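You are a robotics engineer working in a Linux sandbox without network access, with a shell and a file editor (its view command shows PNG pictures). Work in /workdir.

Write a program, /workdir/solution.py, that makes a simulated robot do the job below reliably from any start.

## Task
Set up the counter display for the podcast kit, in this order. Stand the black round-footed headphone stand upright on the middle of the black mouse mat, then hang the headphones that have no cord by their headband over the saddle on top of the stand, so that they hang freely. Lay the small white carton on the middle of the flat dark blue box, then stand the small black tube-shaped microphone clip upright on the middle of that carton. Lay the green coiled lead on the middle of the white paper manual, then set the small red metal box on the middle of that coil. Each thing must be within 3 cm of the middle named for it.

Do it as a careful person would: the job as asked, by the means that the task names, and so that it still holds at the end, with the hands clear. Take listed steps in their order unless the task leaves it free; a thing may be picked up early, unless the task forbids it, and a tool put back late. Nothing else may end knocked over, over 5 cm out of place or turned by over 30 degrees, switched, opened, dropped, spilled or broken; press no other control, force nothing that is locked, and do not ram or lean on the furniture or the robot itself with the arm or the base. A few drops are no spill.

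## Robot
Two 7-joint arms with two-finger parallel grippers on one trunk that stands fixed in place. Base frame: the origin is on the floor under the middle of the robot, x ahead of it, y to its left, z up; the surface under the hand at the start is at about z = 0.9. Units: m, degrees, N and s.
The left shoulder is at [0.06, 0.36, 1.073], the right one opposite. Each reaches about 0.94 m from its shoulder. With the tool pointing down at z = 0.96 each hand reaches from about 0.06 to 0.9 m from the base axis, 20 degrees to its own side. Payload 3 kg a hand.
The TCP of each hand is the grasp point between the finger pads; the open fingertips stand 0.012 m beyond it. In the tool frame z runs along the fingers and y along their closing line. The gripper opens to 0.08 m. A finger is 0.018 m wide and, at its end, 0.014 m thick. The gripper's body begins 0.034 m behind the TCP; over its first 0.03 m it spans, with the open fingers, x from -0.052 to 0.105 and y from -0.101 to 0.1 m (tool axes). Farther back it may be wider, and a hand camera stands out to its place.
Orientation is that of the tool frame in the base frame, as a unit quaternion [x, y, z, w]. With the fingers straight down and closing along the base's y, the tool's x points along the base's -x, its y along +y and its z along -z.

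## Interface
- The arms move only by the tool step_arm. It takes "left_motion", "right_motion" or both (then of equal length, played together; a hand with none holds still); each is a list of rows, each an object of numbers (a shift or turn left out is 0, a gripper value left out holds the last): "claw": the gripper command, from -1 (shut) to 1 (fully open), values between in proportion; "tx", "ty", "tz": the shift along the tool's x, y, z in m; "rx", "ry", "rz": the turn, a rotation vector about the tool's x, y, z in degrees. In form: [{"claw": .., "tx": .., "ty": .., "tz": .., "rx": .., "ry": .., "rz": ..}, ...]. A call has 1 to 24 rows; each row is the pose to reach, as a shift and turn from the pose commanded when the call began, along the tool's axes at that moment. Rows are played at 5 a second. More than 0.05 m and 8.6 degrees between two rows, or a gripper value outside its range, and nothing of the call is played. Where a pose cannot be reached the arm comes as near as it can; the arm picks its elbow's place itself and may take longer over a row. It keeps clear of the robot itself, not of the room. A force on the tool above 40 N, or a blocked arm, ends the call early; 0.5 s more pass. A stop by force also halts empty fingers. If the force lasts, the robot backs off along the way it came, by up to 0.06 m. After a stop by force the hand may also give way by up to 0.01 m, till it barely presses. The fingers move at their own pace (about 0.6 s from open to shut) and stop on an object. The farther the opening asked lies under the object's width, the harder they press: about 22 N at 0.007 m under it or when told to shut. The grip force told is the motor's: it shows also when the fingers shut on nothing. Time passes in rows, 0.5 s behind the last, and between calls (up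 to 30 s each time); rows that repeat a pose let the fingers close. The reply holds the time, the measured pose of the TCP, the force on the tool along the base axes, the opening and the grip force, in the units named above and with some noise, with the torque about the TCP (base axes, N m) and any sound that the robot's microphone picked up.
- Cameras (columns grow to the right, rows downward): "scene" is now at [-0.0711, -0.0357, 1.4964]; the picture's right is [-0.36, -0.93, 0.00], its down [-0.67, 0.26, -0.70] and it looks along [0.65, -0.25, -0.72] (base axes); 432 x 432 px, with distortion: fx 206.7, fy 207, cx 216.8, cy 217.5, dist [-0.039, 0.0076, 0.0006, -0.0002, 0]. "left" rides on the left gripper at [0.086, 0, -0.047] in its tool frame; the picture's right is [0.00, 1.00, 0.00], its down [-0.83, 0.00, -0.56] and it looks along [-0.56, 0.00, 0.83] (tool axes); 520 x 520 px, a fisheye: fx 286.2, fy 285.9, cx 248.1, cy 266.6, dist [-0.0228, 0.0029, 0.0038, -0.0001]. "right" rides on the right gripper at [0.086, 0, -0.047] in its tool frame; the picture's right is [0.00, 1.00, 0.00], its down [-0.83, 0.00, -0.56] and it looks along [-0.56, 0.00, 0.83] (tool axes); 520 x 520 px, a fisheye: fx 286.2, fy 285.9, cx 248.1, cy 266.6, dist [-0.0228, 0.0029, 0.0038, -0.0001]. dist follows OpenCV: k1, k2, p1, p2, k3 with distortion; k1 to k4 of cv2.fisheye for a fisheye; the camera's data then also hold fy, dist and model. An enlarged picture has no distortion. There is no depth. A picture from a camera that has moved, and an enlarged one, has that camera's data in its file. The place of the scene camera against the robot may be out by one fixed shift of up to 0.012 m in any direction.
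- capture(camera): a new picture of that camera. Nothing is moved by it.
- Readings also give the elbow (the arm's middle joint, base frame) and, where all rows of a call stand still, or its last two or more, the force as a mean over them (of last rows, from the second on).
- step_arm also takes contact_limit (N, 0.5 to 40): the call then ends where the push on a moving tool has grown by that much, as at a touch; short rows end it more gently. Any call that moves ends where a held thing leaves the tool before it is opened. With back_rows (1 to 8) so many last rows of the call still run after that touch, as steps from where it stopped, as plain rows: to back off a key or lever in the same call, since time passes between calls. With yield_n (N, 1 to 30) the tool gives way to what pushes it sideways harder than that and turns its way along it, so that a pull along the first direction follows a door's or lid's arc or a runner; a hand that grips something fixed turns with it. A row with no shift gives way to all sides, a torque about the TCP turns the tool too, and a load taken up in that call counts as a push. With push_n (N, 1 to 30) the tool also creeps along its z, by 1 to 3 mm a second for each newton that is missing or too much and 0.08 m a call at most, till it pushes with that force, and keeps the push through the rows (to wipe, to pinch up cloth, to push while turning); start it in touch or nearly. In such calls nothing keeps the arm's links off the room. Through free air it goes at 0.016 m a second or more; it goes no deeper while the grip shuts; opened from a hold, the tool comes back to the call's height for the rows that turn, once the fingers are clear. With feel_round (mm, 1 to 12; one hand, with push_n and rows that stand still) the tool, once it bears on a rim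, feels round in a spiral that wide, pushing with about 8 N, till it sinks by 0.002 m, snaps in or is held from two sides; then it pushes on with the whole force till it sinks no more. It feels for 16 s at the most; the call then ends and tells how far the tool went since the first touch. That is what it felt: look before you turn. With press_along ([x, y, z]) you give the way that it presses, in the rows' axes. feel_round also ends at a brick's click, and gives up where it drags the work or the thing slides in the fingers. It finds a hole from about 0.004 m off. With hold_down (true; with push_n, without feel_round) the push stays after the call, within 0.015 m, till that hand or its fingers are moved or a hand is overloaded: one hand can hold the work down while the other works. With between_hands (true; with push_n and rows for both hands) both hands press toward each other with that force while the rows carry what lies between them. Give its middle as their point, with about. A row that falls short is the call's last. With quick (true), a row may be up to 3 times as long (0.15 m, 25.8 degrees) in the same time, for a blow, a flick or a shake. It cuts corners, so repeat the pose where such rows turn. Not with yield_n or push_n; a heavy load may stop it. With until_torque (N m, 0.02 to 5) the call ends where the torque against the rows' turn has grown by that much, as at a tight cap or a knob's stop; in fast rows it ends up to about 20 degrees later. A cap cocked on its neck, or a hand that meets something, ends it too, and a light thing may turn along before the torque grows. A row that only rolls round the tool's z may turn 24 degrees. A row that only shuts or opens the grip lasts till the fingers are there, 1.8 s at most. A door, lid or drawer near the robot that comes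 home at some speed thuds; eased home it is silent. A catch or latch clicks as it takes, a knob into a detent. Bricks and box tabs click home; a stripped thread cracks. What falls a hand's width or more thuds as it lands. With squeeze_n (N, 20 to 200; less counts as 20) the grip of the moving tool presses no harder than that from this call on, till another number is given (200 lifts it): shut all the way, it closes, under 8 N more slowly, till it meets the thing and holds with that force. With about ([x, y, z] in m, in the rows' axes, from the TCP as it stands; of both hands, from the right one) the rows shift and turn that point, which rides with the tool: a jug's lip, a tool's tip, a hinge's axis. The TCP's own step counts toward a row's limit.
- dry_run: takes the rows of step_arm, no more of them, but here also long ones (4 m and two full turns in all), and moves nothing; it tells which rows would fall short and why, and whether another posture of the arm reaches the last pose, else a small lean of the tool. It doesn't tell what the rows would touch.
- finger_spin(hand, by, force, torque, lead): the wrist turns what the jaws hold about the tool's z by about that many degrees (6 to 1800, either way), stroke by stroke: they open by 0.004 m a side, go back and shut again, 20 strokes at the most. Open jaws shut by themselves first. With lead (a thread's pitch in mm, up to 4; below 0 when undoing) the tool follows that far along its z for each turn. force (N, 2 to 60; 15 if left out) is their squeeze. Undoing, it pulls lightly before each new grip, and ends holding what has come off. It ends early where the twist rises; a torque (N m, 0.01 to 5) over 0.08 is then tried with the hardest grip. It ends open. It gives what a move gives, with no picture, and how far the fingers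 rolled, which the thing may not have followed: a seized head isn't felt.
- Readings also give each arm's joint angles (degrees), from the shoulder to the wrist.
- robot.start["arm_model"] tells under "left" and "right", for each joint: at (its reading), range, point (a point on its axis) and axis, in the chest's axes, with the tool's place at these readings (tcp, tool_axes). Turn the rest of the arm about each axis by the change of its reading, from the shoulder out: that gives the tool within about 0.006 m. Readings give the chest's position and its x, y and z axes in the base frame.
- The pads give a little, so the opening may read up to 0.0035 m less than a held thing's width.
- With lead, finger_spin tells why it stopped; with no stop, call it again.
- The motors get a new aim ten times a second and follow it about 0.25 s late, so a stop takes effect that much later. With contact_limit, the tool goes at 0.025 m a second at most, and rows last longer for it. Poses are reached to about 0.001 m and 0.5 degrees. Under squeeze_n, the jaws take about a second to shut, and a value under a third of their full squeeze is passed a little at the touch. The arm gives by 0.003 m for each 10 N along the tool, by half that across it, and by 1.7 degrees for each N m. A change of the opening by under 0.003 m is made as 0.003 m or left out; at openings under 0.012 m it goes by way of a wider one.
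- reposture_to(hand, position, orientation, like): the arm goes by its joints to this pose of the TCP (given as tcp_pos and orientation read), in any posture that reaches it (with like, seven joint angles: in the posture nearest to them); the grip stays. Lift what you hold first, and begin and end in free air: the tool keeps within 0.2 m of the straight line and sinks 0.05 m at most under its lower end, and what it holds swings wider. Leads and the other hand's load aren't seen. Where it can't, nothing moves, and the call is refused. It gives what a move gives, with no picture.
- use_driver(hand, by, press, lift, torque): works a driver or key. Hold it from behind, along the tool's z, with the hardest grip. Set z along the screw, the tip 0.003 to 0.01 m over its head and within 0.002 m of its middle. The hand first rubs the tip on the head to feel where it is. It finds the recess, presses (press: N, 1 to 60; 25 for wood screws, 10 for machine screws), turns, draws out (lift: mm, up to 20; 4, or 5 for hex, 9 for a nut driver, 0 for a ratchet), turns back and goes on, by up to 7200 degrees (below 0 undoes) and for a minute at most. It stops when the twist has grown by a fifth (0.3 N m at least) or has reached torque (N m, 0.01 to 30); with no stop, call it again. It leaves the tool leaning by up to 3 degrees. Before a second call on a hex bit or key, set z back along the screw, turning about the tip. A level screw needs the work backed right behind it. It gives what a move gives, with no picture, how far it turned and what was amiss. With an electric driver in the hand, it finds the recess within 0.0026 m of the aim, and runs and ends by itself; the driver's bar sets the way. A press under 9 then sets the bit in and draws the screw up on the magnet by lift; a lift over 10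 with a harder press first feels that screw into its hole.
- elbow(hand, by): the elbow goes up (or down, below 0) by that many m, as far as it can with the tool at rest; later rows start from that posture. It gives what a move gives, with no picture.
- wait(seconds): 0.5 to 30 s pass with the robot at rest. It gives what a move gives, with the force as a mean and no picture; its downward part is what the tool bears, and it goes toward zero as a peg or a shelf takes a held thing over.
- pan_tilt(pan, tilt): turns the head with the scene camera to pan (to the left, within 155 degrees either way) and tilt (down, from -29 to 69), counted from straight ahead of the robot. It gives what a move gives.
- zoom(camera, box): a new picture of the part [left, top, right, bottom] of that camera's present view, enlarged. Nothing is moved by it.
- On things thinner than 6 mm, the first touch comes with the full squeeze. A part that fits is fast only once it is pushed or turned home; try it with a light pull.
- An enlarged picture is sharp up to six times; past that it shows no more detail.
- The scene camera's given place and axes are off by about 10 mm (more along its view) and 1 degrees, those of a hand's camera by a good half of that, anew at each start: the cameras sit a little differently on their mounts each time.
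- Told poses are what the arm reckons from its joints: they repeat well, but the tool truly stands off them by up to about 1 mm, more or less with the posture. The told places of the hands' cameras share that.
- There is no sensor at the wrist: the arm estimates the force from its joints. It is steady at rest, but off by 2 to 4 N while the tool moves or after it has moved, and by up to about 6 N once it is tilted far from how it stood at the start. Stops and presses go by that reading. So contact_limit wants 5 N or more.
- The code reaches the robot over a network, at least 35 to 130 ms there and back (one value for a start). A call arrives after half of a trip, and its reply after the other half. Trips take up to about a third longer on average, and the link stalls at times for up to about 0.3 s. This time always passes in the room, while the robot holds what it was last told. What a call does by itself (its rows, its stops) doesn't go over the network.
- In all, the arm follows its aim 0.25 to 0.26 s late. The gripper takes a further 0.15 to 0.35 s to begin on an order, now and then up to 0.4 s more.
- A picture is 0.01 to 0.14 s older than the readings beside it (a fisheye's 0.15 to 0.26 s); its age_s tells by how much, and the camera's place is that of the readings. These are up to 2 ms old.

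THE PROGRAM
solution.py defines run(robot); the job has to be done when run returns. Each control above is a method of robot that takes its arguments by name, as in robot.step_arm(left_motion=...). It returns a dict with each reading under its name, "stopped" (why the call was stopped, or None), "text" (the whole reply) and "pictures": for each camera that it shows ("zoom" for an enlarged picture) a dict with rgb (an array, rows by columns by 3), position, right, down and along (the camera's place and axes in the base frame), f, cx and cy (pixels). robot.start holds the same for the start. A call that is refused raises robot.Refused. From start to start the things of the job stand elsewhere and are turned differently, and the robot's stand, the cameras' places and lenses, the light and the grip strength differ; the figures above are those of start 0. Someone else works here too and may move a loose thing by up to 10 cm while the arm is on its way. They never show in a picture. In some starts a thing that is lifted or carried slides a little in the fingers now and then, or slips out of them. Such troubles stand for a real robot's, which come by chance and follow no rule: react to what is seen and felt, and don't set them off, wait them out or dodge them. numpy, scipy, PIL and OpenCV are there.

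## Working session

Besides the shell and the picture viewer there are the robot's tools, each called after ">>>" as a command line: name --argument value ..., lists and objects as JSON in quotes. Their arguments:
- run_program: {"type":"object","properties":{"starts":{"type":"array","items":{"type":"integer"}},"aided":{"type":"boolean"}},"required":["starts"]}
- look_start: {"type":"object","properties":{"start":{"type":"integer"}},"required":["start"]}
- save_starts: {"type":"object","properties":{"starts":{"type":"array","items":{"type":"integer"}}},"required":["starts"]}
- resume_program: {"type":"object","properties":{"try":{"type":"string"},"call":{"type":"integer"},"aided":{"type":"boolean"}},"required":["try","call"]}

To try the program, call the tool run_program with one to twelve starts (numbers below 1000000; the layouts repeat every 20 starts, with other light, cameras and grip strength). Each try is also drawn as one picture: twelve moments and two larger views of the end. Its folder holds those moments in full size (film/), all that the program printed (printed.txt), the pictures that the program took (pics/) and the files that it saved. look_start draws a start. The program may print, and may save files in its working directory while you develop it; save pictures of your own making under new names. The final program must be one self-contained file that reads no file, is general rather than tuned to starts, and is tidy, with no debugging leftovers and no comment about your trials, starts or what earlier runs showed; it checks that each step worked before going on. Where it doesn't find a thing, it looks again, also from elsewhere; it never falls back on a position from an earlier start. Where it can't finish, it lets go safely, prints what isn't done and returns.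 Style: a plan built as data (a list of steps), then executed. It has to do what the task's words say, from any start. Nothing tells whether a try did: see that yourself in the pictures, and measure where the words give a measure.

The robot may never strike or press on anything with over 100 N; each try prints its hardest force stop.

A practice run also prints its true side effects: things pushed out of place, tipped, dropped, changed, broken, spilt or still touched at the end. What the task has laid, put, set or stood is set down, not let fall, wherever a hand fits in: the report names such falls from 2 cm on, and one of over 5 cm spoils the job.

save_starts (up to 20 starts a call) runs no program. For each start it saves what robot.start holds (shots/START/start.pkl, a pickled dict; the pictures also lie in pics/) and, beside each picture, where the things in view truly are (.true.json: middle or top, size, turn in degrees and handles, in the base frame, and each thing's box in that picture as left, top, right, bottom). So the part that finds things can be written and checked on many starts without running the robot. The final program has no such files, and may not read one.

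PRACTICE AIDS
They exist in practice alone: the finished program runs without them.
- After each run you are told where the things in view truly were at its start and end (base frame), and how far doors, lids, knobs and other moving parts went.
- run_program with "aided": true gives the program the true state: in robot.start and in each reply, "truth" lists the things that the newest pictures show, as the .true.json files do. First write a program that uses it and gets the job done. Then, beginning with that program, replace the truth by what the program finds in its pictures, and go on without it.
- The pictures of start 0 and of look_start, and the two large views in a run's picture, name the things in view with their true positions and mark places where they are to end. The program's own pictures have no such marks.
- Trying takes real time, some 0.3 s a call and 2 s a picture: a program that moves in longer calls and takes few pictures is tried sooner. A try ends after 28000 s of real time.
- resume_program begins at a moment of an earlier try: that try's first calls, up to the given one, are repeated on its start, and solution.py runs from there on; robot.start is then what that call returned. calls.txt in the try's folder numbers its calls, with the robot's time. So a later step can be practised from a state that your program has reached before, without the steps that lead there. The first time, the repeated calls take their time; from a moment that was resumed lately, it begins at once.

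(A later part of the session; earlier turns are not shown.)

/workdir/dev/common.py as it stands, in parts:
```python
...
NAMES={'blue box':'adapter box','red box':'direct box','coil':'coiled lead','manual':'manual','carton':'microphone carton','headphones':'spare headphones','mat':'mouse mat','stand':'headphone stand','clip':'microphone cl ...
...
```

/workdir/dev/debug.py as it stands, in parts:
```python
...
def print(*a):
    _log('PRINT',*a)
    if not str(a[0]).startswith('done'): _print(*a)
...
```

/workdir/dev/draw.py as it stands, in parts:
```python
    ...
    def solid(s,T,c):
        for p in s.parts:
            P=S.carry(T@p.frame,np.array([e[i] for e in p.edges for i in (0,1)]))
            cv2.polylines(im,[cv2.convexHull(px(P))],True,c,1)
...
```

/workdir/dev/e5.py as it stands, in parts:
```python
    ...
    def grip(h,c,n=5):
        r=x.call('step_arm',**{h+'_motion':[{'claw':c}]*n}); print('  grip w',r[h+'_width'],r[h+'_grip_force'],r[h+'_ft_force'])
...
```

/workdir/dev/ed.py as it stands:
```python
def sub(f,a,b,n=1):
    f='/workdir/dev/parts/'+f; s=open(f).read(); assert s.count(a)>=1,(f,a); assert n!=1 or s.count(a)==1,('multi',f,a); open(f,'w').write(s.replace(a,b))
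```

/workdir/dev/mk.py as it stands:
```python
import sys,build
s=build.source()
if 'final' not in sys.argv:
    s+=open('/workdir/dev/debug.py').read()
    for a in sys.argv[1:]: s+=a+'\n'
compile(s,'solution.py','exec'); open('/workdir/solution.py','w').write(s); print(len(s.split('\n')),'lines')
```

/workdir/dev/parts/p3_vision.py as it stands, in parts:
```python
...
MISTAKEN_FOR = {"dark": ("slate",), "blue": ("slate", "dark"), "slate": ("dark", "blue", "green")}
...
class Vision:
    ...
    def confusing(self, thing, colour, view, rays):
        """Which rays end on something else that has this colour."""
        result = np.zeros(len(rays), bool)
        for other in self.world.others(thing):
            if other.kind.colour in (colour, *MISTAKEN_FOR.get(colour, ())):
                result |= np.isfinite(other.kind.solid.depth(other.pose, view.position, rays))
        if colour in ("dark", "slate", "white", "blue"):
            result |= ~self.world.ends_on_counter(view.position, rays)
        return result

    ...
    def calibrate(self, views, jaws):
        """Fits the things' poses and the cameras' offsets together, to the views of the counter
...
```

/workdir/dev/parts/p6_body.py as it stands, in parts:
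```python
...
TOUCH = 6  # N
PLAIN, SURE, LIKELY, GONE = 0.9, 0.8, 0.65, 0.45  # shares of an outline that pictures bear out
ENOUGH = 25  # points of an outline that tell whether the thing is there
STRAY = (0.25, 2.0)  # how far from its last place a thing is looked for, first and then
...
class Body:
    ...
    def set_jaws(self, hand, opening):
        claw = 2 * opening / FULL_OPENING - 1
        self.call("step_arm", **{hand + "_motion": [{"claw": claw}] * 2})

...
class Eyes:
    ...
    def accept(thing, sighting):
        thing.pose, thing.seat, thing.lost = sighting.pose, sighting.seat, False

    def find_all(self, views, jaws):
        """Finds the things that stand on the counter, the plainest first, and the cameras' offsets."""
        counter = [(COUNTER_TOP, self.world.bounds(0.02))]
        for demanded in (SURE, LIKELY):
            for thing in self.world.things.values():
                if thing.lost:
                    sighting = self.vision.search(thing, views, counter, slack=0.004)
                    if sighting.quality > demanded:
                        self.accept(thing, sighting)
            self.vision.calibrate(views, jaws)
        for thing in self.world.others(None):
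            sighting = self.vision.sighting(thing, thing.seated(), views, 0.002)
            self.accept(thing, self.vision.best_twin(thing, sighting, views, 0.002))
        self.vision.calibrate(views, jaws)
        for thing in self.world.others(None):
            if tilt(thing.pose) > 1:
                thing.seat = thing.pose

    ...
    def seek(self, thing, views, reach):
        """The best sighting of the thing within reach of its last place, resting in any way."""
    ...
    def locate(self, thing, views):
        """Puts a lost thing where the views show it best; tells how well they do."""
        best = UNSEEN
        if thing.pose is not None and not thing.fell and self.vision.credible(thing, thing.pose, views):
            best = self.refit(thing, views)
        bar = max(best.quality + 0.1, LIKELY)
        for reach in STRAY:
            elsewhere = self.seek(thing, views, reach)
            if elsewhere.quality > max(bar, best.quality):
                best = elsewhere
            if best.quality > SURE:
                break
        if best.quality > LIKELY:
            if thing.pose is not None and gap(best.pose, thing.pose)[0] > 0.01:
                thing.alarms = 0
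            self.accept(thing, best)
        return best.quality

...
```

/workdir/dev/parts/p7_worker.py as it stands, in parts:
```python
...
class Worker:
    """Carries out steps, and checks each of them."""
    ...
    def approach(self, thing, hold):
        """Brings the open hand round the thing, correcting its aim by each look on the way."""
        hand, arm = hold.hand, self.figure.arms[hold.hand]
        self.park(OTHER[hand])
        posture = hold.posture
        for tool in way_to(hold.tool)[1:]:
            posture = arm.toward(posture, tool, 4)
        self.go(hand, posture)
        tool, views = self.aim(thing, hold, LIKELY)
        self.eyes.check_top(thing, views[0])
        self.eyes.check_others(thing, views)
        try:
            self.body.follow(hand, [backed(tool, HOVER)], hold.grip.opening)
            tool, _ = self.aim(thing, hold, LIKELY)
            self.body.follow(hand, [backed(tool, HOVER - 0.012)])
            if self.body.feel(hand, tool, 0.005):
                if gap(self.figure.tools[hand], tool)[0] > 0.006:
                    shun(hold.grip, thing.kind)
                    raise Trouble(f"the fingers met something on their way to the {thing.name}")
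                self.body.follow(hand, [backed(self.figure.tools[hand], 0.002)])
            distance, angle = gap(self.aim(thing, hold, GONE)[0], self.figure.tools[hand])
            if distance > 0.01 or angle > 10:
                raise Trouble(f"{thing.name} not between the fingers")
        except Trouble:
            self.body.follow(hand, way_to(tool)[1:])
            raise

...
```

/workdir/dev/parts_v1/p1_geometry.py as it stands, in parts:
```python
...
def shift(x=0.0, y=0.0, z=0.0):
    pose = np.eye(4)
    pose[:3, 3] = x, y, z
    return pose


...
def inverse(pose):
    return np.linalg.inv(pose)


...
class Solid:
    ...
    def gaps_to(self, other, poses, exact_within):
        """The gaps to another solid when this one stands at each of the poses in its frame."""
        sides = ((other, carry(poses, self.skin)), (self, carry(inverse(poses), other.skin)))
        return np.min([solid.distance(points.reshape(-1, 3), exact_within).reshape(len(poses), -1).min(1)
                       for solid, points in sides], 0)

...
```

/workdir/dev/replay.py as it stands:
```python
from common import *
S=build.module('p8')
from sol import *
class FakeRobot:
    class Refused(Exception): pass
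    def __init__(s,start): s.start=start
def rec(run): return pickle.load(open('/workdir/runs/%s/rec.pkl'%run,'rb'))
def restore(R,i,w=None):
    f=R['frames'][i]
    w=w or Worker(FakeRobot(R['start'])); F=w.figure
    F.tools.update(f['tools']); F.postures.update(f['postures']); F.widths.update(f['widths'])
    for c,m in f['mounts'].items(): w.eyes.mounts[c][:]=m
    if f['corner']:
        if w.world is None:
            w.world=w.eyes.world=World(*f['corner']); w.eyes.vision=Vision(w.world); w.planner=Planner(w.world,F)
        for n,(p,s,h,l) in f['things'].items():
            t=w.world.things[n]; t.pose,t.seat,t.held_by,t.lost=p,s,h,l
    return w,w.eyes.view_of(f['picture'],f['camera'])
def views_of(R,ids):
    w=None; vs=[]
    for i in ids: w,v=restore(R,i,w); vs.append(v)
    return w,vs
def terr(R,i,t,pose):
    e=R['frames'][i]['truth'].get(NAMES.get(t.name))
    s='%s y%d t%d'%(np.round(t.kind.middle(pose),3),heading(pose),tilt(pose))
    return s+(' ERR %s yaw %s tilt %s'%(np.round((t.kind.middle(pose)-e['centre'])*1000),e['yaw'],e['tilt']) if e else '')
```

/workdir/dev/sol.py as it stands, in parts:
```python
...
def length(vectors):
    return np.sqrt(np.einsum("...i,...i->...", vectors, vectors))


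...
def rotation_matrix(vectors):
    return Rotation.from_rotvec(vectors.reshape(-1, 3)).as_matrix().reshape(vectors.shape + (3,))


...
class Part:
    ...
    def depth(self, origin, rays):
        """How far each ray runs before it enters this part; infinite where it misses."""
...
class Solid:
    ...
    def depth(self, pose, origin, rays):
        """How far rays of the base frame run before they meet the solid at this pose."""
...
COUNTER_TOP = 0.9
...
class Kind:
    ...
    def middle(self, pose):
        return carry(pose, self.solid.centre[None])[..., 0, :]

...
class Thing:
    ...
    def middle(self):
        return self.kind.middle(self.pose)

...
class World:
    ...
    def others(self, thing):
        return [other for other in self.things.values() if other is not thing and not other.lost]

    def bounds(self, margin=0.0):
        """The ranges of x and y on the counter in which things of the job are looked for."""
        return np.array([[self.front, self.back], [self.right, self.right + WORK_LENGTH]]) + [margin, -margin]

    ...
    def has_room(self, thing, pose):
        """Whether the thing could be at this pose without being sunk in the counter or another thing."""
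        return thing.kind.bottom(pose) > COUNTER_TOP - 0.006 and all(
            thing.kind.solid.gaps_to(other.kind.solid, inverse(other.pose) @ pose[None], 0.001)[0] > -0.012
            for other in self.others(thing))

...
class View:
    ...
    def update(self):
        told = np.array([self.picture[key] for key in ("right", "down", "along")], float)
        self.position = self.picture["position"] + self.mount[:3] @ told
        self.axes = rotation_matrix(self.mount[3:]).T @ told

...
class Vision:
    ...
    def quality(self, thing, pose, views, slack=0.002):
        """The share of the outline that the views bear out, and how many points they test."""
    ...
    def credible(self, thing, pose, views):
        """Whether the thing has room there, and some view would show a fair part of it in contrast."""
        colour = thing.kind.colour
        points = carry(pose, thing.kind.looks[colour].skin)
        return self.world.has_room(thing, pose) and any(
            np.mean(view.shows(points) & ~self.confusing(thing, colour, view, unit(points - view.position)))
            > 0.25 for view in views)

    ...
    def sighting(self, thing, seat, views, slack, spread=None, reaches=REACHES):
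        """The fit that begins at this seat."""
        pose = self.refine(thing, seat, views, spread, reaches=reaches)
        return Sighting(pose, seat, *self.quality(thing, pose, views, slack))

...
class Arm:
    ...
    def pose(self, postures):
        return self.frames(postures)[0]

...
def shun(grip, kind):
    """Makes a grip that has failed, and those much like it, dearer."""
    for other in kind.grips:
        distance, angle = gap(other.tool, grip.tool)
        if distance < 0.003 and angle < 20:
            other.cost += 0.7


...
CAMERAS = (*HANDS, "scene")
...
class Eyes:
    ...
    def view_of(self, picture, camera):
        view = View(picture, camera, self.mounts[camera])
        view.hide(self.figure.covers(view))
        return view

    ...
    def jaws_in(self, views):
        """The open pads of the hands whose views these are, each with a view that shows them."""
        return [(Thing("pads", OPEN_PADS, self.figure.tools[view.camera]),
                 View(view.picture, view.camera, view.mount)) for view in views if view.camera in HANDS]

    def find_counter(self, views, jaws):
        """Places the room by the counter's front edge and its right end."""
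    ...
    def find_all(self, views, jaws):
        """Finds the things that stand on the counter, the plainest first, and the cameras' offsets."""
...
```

```bash
cd /workdir/dev; grep "clip" ../runs/036_start1015/log.txt | head -8 | cut -c1-150; cat > t_f.py <<'E'
from replay import *
import json,sys
R=rec('036_start1015')
def pic(name):
    return cv2.imread('/workdir/runs/035_start1015/pics/%s.png'%name)[...,::-1].copy()
def survey(R,swap=None,verbose=True):
    w=Worker(FakeRobot(R['start'])); eyes=w.eyes
    P=[dict(R['start']['pictures'][c]) for c in CAMERAS]
    if swap:
        for p,c in zip(P,CAMERAS): p['rgb']=pic('000_'+c)
    views=[eyes.view_of(p,c) for p,c in zip(P,CAMERAS)]; jaws=eyes.jaws_in(views)
    for i in range(5):
        f=R['frames'][i]; F=w.figure; F.tools.update(f['tools']); F.postures.update(f['postures']); F.widths.update(f['widths'])
        p=dict(f['picture'])
        if swap: p['rgb']=pic(swap[i])
        views.append(eyes.view_of(p,f['camera'])); jaws+=eyes.jaws_in(views[-1:])
        if i==0: eyes.find_counter(views,jaws)
    w.world=eyes.world
    if verbose:
        s0=eyes.vision.search
        def search(t,*a,**k):
            s=s0(t,*a,**k); print('  search',t.name,'q %.2f n %d'%(s.quality,s.tested),terr(R,4,t,s.pose) if s.pose is not None else ''); return s
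        eyes.vision.search=search
    eyes.find_all(views,jaws)
    return w,views
if __name__=='__main__':
    w,views=survey(R,['002_right','005_right','007_left','009_left','010_scene'])
    t=w.world.things['clip']; V=w.eyes.vision
    print('end',V.quality(t,t.pose,views),w.world.has_room(t,t.pose),t.kind.solid.gaps_to(w.world.things['coil'].kind.solid,inverse(w.world.things['coil'].pose)@t.pose[None],0.001))
    s=V.sighting(t,shift(0.339,0.472,0.9),views,0.004); print('true',s.quality,s.tested,V.credible(t,s.pose,views))
E
python t_f.py; sed -n '/def gaps_to/,/^$/p' parts/p1_geometry.py
```

```text
[ 10.5 #9]    clip q 0.48 n 260 at [ 0.598 -0.652  0.935] y3 t0 ERR 259 -1124 0 a0 (tilt 0)
[ 57.6 #27]   follow clip LOST q 0.52 n 83 moved 0 mm 0 at [ 0.598 -0.652  0.935] y3 t0 ERR 259 -1124 0 a0 (tilt 0)
[ 57.6 #27]   seek clip 0.25 q 0.85 n 88 at [ 0.623 -0.654  0.928] y-91 t87 ERR 284 -1126 -7 a0 (tilt 0) 0.6s
[ 57.6 #27]   LOCATE clip  q 0.85 v 3 at [ 0.623 -0.654  0.928] y-91 t87 ERR 284 -1126 -7 a0 (tilt 0) 0.7s
[ 60.7 #29]   seek clip 0.25 q 0.74 n 127 at [ 0.603 -0.655  0.928] y82 t92 ERR 264 -1127 -7 a0 (tilt 0) 1.4s
[ 60.7 #29]   seek clip 2.0 q 0.97 n 157 at [0.338 0.474 0.935] y5 t0 ERR -1 2 0 a0 (tilt 0) 0.9s
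[ 60.7 #29]   LOCATE clip  q 0.97 v 4 at [0.338 0.474 0.935] y5 t0 ERR -1 2 0 a0 (tilt 0) 2.3s
[118.5 #68] CHOOSE clip -> carton left cost 0.6/2.5 lean 29 h 13 4.3s
  search blue box q 0.71 n 1226 [ 0.749 -0.133  0.925] y157 t0 ERR [2. 7. 0.] yaw 158.0 tilt 0
  search red box q 0.68 n 467 [ 0.763 -0.344  0.909] y92 t0 ERR [-14.  -1.  -3.] yaw 92.0 tilt 0
  search coil q 0.69 n 2066 [ 0.599 -0.646  0.913] y0 t0 ERR [-7.  3. -2.] yaw -4.0 tilt 0
  search manual q 0.00 n 0 
  search carton q 0.80 n 778 [0.714 0.135 0.93 ] y-3 t0 ERR [-3.  5. -0.] yaw 0.0 tilt 0
  search mixer q 0.73 n 1115 [0.613 0.536 0.925] y0 t0
  search headphones q 0.72 n 1463 [ 0.414 -0.22   1.002] y0 t0 ERR [ 5. -1. -2.] yaw 1.0 tilt 0
  search mat q 0.80 n 1022 [0.422 0.053 0.897] y82 t0 ERR [ 1. -2. -4.] yaw -98.0 tilt 0
  search stand q 0.69 n 1090 [0.546 0.312 1.008] y-47 t0 ERR [-5. -8. -3.] yaw -57.0 tilt 0
  search clip q 0.63 n 313 [0.334 0.471 0.935] y-8 t0 ERR [-5. -1.  0.] yaw 158.0 tilt 0
  search blue box q 0.83 n 1226 [ 0.749 -0.134  0.922] y157 t0 ERR [ 2.  6. -3.] yaw 158.0 tilt 0
  search red box q 0.79 n 459 [ 0.774 -0.343  0.909] y96 t0 ERR [-3. -0. -3.] yaw 92.0 tilt 0
  search coil q 0.73 n 2032 [ 0.604 -0.648  0.913] y-1 t0 ERR [-2.  1. -2.] yaw -4.0 tilt 0
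  search manual q 0.00 n 0 
  search carton q 0.82 n 777 [0.716 0.136 0.929] y0 t0 ERR [-1.  6. -1.] yaw 0.0 tilt 0
  search mixer q 0.77 n 1118 [0.615 0.54  0.925] y0 t0
  search headphones q 0.80 n 1467 [ 0.411 -0.22   0.999] y0 t0 ERR [ 2. -1. -5.] yaw 1.0 tilt 0
  search mat q 0.83 n 987 [0.42  0.055 0.898] y82 t0 ERR [-1. -0. -3.] yaw -98.0 tilt 0
  search stand q 0.70 n 1017 [0.549 0.323 1.011] y-56 t0 ERR [-2.  3.  0.] yaw -57.0 tilt 0
  search clip q 0.68 n 256 [ 0.589 -0.65   0.935] y-1 t0 ERR [  250. -1122.    -0.] yaw 158.0 tilt 0
end (np.float64(0.4606741573033708), np.float64(262.0)) True [-0.0057]
true 0.984472049689441 317.0 True
    def gaps_to(self, other, poses, exact_within):
        """The gaps to another solid when this one stands at each of the poses in its frame."""
        sides = ((other, carry(poses, self.skin)), (self, carry(inverse(poses), other.skin)))
        return np.min([solid.distance(points.reshape(-1, 3), exact_within).reshape(len(poses), -1).min(1)
                       for solid, points in sides], 0)
```

```bash
cd /workdir/dev; python - <<'E'
from ed import sub
sub('p6_body.py','''        """Finds the things that stand on the counter, the plainest first, and the cameras' offsets."""
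        counter = [(COUNTER_TOP, self.world.bounds(0.02))]
        for demanded in (SURE, LIKELY):
            for thing in self.world.things.values():
                if thing.lost:
                    sighting = self.vision.search(thing, views, counter, slack=0.004)
                    if sighting.quality > demanded:
                        self.accept(thing, sighting)
            self.vision.calibrate(views, jaws)
''','''        """Finds the things that stand on the counter and the cameras' offsets, in rounds: as the
        offsets become known, the things that are still unsure are searched for anew."""
        counter = [(COUNTER_TOP, self.world.bounds(0.02))]
        for demanded in (SURE, LIKELY, GONE, LIKELY):
            unsure = [thing for thing in self.world.things.values()
                      if thing.lost or self.vision.quality(thing, thing.pose, views)[0] < SURE]
            for thing in unsure:
                thing.pose, thing.lost = None, True
            for thing in unsure:
                sighting = self.vision.search(thing, views, counter, slack=0.004)
                if sighting.quality > demanded:
                    self.accept(thing, sighting)
            if unsure:
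                self.vision.calibrate(views, jaws)
''')
sub('p6_body.py','''        for reach in STRAY:
            elsewhere = self.seek(thing, views, reach)
            if elsewhere.quality > max(bar, best.quality):
                best = elsewhere
            if best.quality > SURE:
                break
''','''        for reach in STRAY:
            elsewhere = self.seek(thing, views, reach)
            if elsewhere.quality > bar:
                best, bar = elsewhere, elsewhere.quality + 0.05
            if best.quality > PLAIN:
                break
''')
sub('p3_vision.py','''            if other.kind.colour in (colour, *MISTAKEN_FOR.get(colour, ())):
                result |= np.isfinite(other.kind.solid.depth(other.pose, view.position, rays))
''','''            alike = other.kind.colour in (colour, *MISTAKEN_FOR.get(colour, ()))
            solid = other.kind.solid if alike else other.kind.looks.get(colour)
            if solid:
                result |= np.isfinite(solid.depth(other.pose, view.position, rays))
''')
sub('p7_worker.py','''            shun(hold.grip, thing.kind)
            self.body.set_jaws(hand, hold.grip.opening)
''','''            shun(hold.grip, thing.kind)
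            thing.lost = True
            self.body.set_jaws(hand, hold.grip.opening)
''')
E
python t_f.py | tail -16
cat > t_f2.py <<'E'
from t_f import *
import glob,time
part,extra=int(sys.argv[1]),float(sys.argv[2])
runs=[d.split('/')[3] for d in sorted(glob.glob('/workdir/runs/0*_start*/rec.pkl')) if int(d.split('/')[3][:3]) in (22,24,26,29,33,34,36)]
rng=np.random.default_rng(part)
for run in runs[part::2]:
    R=rec(run)
    if [f['camera'] for f in R['frames'][:5]]!=['right','right','left','left','scene']: print(run,'skip'); continue
    if extra:
        for c in CAMERAS:
            k=extra*(1 if c=='scene' else 0.6)
            d=rng.normal(0,0.010/1.7*k,3); rot=rotation_matrix(rng.normal(0,np.radians(1)/1.7*k,3))
            for p in [R['start']['pictures'][c]]+[f['picture'] for f in R['frames'][:5] if f['camera']==c]:
                A=np.array([p['right'],p['down'],p['along']]); p['position']=np.array(p['position'])+d@A; p['right'],p['down'],p['along']=rot@A
    t0=time.process_time(); w,views=survey(R,verbose=False); out=[]; worst=0; T={t['name']:t for t in R['start']['truth']}; T={**R['frames'][4]['truth'],**T}
    for t in w.world.things.values():
        e=T.get(NAMES.get(t.name))
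        if t.lost: out.append(t.name+' LOST'); continue
        q=w.eyes.vision.quality(t,t.pose,views)[0]
        err=length((t.middle()-e['centre'])[:2])*1000 if e else 0; worst=max(worst,err)
        if err>6 or q<0.8: out.append('%s err %.0f q %.2f'%(t.name,err,q))
    print(run[4:],'%.0fmm %.0fs'%(worst,time.process_time()-t0),*out,end=' | ',flush=True)
E
(python t_f2.py 0 0 > /tmp/f0.txt 2>&1 & python t_f2.py 1 0 > /tmp/f1.txt 2>&1; wait); cat /tmp/f0.txt /tmp/f1.txt
```

```text
  search stand q 0.69 n 1090 [0.546 0.312 1.008] y-47 t0 ERR [-5. -8. -3.] yaw -57.0 tilt 0
  search clip q 0.63 n 313 [0.334 0.471 0.935] y-8 t0 ERR [-5. -1.  0.] yaw 158.0 tilt 0
  search blue box q 0.83 n 1226 [ 0.749 -0.134  0.922] y157 t0 ERR [ 2.  6. -3.] yaw 158.0 tilt 0
  search red box q 0.79 n 459 [ 0.774 -0.343  0.909] y96 t0 ERR [-3. -0. -3.] yaw 92.0 tilt 0
  search coil q 0.73 n 2032 [ 0.604 -0.648  0.913] y-1 t0 ERR [-2.  1. -2.] yaw -4.0 tilt 0
  search manual q 0.00 n 0 
  search carton q 0.82 n 777 [0.716 0.136 0.929] y0 t0 ERR [-1.  6. -1.] yaw 0.0 tilt 0
  search mixer q 0.77 n 1118 [0.615 0.54  0.925] y0 t0
  search headphones q 0.80 n 1467 [ 0.411 -0.22   0.999] y0 t0 ERR [ 2. -1. -5.] yaw 1.0 tilt 0
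  search mat q 0.83 n 987 [0.42  0.055 0.898] y82 t0 ERR [-1. -0. -3.] yaw -98.0 tilt 0
  search stand q 0.70 n 1017 [0.549 0.323 1.011] y-56 t0 ERR [-2.  3.  0.] yaw -57.0 tilt 0
  search clip q 0.67 n 173 [0.819 0.883 0.935] y0 t0 ERR [480. 411.   0.] yaw 158.0 tilt 0
  search manual q 0.93 n 898 [ 0.507 -0.456  0.908] y89 t1 ERR [-4. -2.  4.] yaw -91.0 tilt 0
  search clip q 0.98 n 314 [0.337 0.471 0.936] y-1 t0 ERR [-2. -1.  1.] yaw 158.0 tilt 0
end (np.float64(0.9844236760124611), np.float64(316.0)) True [1.052]
true 0.984472049689441 317.0 True
Still running in the background as job /tmp/bash_jobs.1000/53bdbac3822a (pid 10679).
```

```bash
cat /tmp/f0.txt /tmp/f1.txt | sed 's/start//g'
```

```text
40 2mm 29s | 42 3mm 27s | 44 2mm 26s | 46 3mm 29s | 48 4mm 27s | 32 5mm 23s | 51 1mm 21s | 53 2mm 20s | 55 2mm 16s | 57 2mm 29s | 59 2mm 23s | 61 4mm 27s | 63 1mm 19s | 65 2mm 21s | 67 3mm 25s | 69 2mm 26s | 71 2mm 17s | 73 5mm 25s | 75 2mm 26s | 77 2mm 18s | 79 2mm 21s | 80 2mm 18s | 82 2mm 23s | 83 1mm 29s | 87 3mm 24s | 91 2mm 26s | 98 1mm 37s | 41 3mm 25s | 43 3mm 26s | 45 5mm 23s | 47 3mm 29s | 49 3mm 25s | 50 2mm 20s | 52 3mm 25s | 54 4mm 26s | 56 3mm 29s | 58 2mm 23s | 60 2mm 30s | 62 3mm 25s | 64 4mm 25s | 66 2mm 29s | 68 1mm 24s | 70 1mm 19s | 72 3mm 18s | 74 2mm 18s | 76 5mm 27s red box err 5 q 0.80 | 78 2mm 24s | 1004 2mm 30s | 81 1mm 25s | 1004 2mm 25s | 84 3mm 23s | 90 2mm 26s | 96 2mm 35s red box err 2 q 0.79 | 1015 2mm 36s | 
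```

```bash
cd /workdir/dev; (python t_f2.py 0 1 > /tmp/f0.txt 2>&1 & python t_f2.py 1 1 > /tmp/f1.txt 2>&1; wait); cat /tmp/f0.txt /tmp/f1.txt | sed 's/start//g'
```

```text
Still running in the background as job /tmp/bash_jobs.1000/95db7ccd4b79 (pid 10883).
```

```bash
cat /tmp/f0.txt /tmp/f1.txt | sed 's/start//g'
```

```text
40 2mm 33s | 42 3mm 30s | 44 2mm 30s | 46 3mm 36s | 48 4mm 46s | 32 5mm 29s | 51 1mm 29s | 53 2mm 32s | 55 2mm 29s | 57 2mm 28s | 59 3mm 28s | 61 4mm 35s | 63 1mm 26s | 65 2mm 26s | 67 3mm 23s | 69 2mm 20s | 71 2mm 24s | 73 173mm 26s clip err 173 q 0.92 | 75 2mm 23s | 77 2mm 18s | 79 2mm 22s | 80 2mm 30s | 82 2mm 24s | 83 1mm 26s | 87 3mm 34s | 91 2mm 35s | 98 1mm 29s | 41 3mm 35s | 43 3mm 30s | 45 5mm 27s | 47 3mm 34s | 49 3mm 29s | 50 2mm 26s | 52 3mm 28s | 54 4mm 29s | 56 3mm 34s | 58 2mm 27s | 60 2mm 34s | 62 3mm 31s | 64 4mm 31s | 66 2mm 26s | 68 1mm 18s | 70 1mm 23s | 72 3mm 21s | 74 2mm 19s | 76 5mm 35s red box err 5 q 0.80 | 78 2mm 23s | 1004 2mm 22s | 81 1mm 31s | 1004 2mm 37s | 84 3mm 27s | 90 2mm 22s | 96 2mm 33s red box err 2 q 0.79 | 1015 1mm 25s | 
```

```bash
cd /workdir/dev; cat > t_f3.py <<'E'
from t_f import *
import glob
runs=[d.split('/')[3] for d in sorted(glob.glob('/workdir/runs/0*_start*/rec.pkl')) if int(d.split('/')[3][:3]) in (22,24,26,29,33,34,36)]
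rng=np.random.default_rng(0)
for run in runs[0::2]:
    ds=[(rng.normal(0,0.010/1.7*k,3),rotation_matrix(rng.normal(0,np.radians(1)/1.7*k,3))) for k in (0.6,0.6,1)]
    if run.endswith('start73'): break
R=rec(run)
for c,(d,rot) in zip(CAMERAS,ds):
    for p in [R['start']['pictures'][c]]+[f['picture'] for f in R['frames'][:5] if f['camera']==c]:
        A=np.array([p['right'],p['down'],p['along']]); p['position']=np.array(p['position'])+d@A; p['right'],p['down'],p['along']=rot@A
w,views=survey(R); t=w.world.things['clip']; V=w.eyes.vision
print(V.quality(t,t.pose,views),V.credible(t,t.pose,views),[(o.name,round(float(t.kind.solid.gaps_to(o.kind.solid,inverse(o.pose)@t.pose[None],0.001)[0]),3)) for o in w.world.others(t)])
E
python t_f3.py | grep -v "box\|coil\|manual\|carton\|headphones\|mat " ; python t_f3.py | tail -1
```

```text
  search mixer q 0.89 n 1073 [0.574 0.57  0.926] y0 t0
  search stand q 0.85 n 1025 [0.448 0.269 1.011] y103 t0 ERR [ 2. -0. -0.] yaw 105.0 tilt 0
  search clip q 0.86 n 182 [0.458 0.223 0.934] y0 t0 ERR [ -10. -169.   -1.] yaw -117.0 tilt 0
(np.float64(0.9217506631299734), np.float64(183.5)) False [('blue box', 0.219), ('red box', 0.397), ('coil', 0.717), ('manual', 0.723), ('carton', 0.133), ('mixer', 0.228), ('headphones', 0.252), ('mat', 0.048), ('stand', -0.001)]
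```

```bash
cd /workdir/dev; python - <<'E'
from ed import sub
sub('p6_body.py','''        for demanded in (SURE, LIKELY, GONE, LIKELY):
            unsure = [thing for thing in self.world.things.values()
                      if thing.lost or self.vision.quality(thing, thing.pose, views)[0] < SURE]
''','''        for trusted, demanded in ((SURE, SURE), (SURE, LIKELY), (SURE, GONE), (CERTAIN, LIKELY)):
            unsure = [thing for thing in self.world.things.values()
                      if thing.lost or self.vision.quality(thing, thing.pose, views)[0] < trusted]
''')
sub('p6_body.py','''PLAIN, SURE, LIKELY, GONE = 0.9, 0.8, 0.65, 0.45  # shares of an outline that pictures bear out''',
'''CERTAIN, PLAIN, SURE, LIKELY, GONE = 0.95, 0.9, 0.8, 0.65, 0.45  # shares of an outline borne out''')
E
python t_f3.py | tail -4 | cut -c1-130; sed -i 's/rng=np.random.default_rng(part)/rng=np.random.default_rng(part+int(sys.argv[3]))/; s/    print(run\[4:\],/    if out: print(run[4:],/' t_f2.py; echo "print('end',len(runs[part::2]))" >> t_f2.py; (python t_f2.py 0 1.2 10 > /tmp/f0.txt 2>&1 & python t_f2.py 1 1.2 10 > /tmp/f1.txt 2>&1; wait); cat /tmp/f0.txt /tmp/f1.txt | sed 's/start//g'
```

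```text
  search manual q 0.95 n 899 [ 0.363 -0.646  0.906] y44 t2 ERR [ 0.  0. -1.] yaw 44.0 tilt 2
  search mixer q 0.96 n 1080 [0.575 0.577 0.925] y89 t0
  search clip q 0.98 n 331 [0.472 0.395 0.936] y1 t0 ERR [4. 3. 1.] yaw -117.0 tilt 0
(np.float64(0.9776785714285714), np.float64(331.0)) True [('blue box', 0.376), ('red box', 0.557), ('coil', 0.877), ('manual', 0.8
Still running in the background as job /tmp/bash_jobs.1000/159f4ffa7901 (pid 11020).
```

```bash
cat /tmp/f0.txt /tmp/f1.txt | sed 's/start//g'; cd /workdir/dev; python mk.py final; awk 'length>110' ../solution.py | wc -l; grep -c "open(\|pickle\|truth\|/workdir" ../solution.py; cp ../solution.py final_v3.py; md5sum ../solution.py
```

```text
end 27
76 5mm 29s red box err 5 q 0.80 | 96 2mm 28s red box err 2 q 0.79 | end 27
2179 lines
0
0
0641270b4e6294955f552aee5d071106  ../solution.py
```

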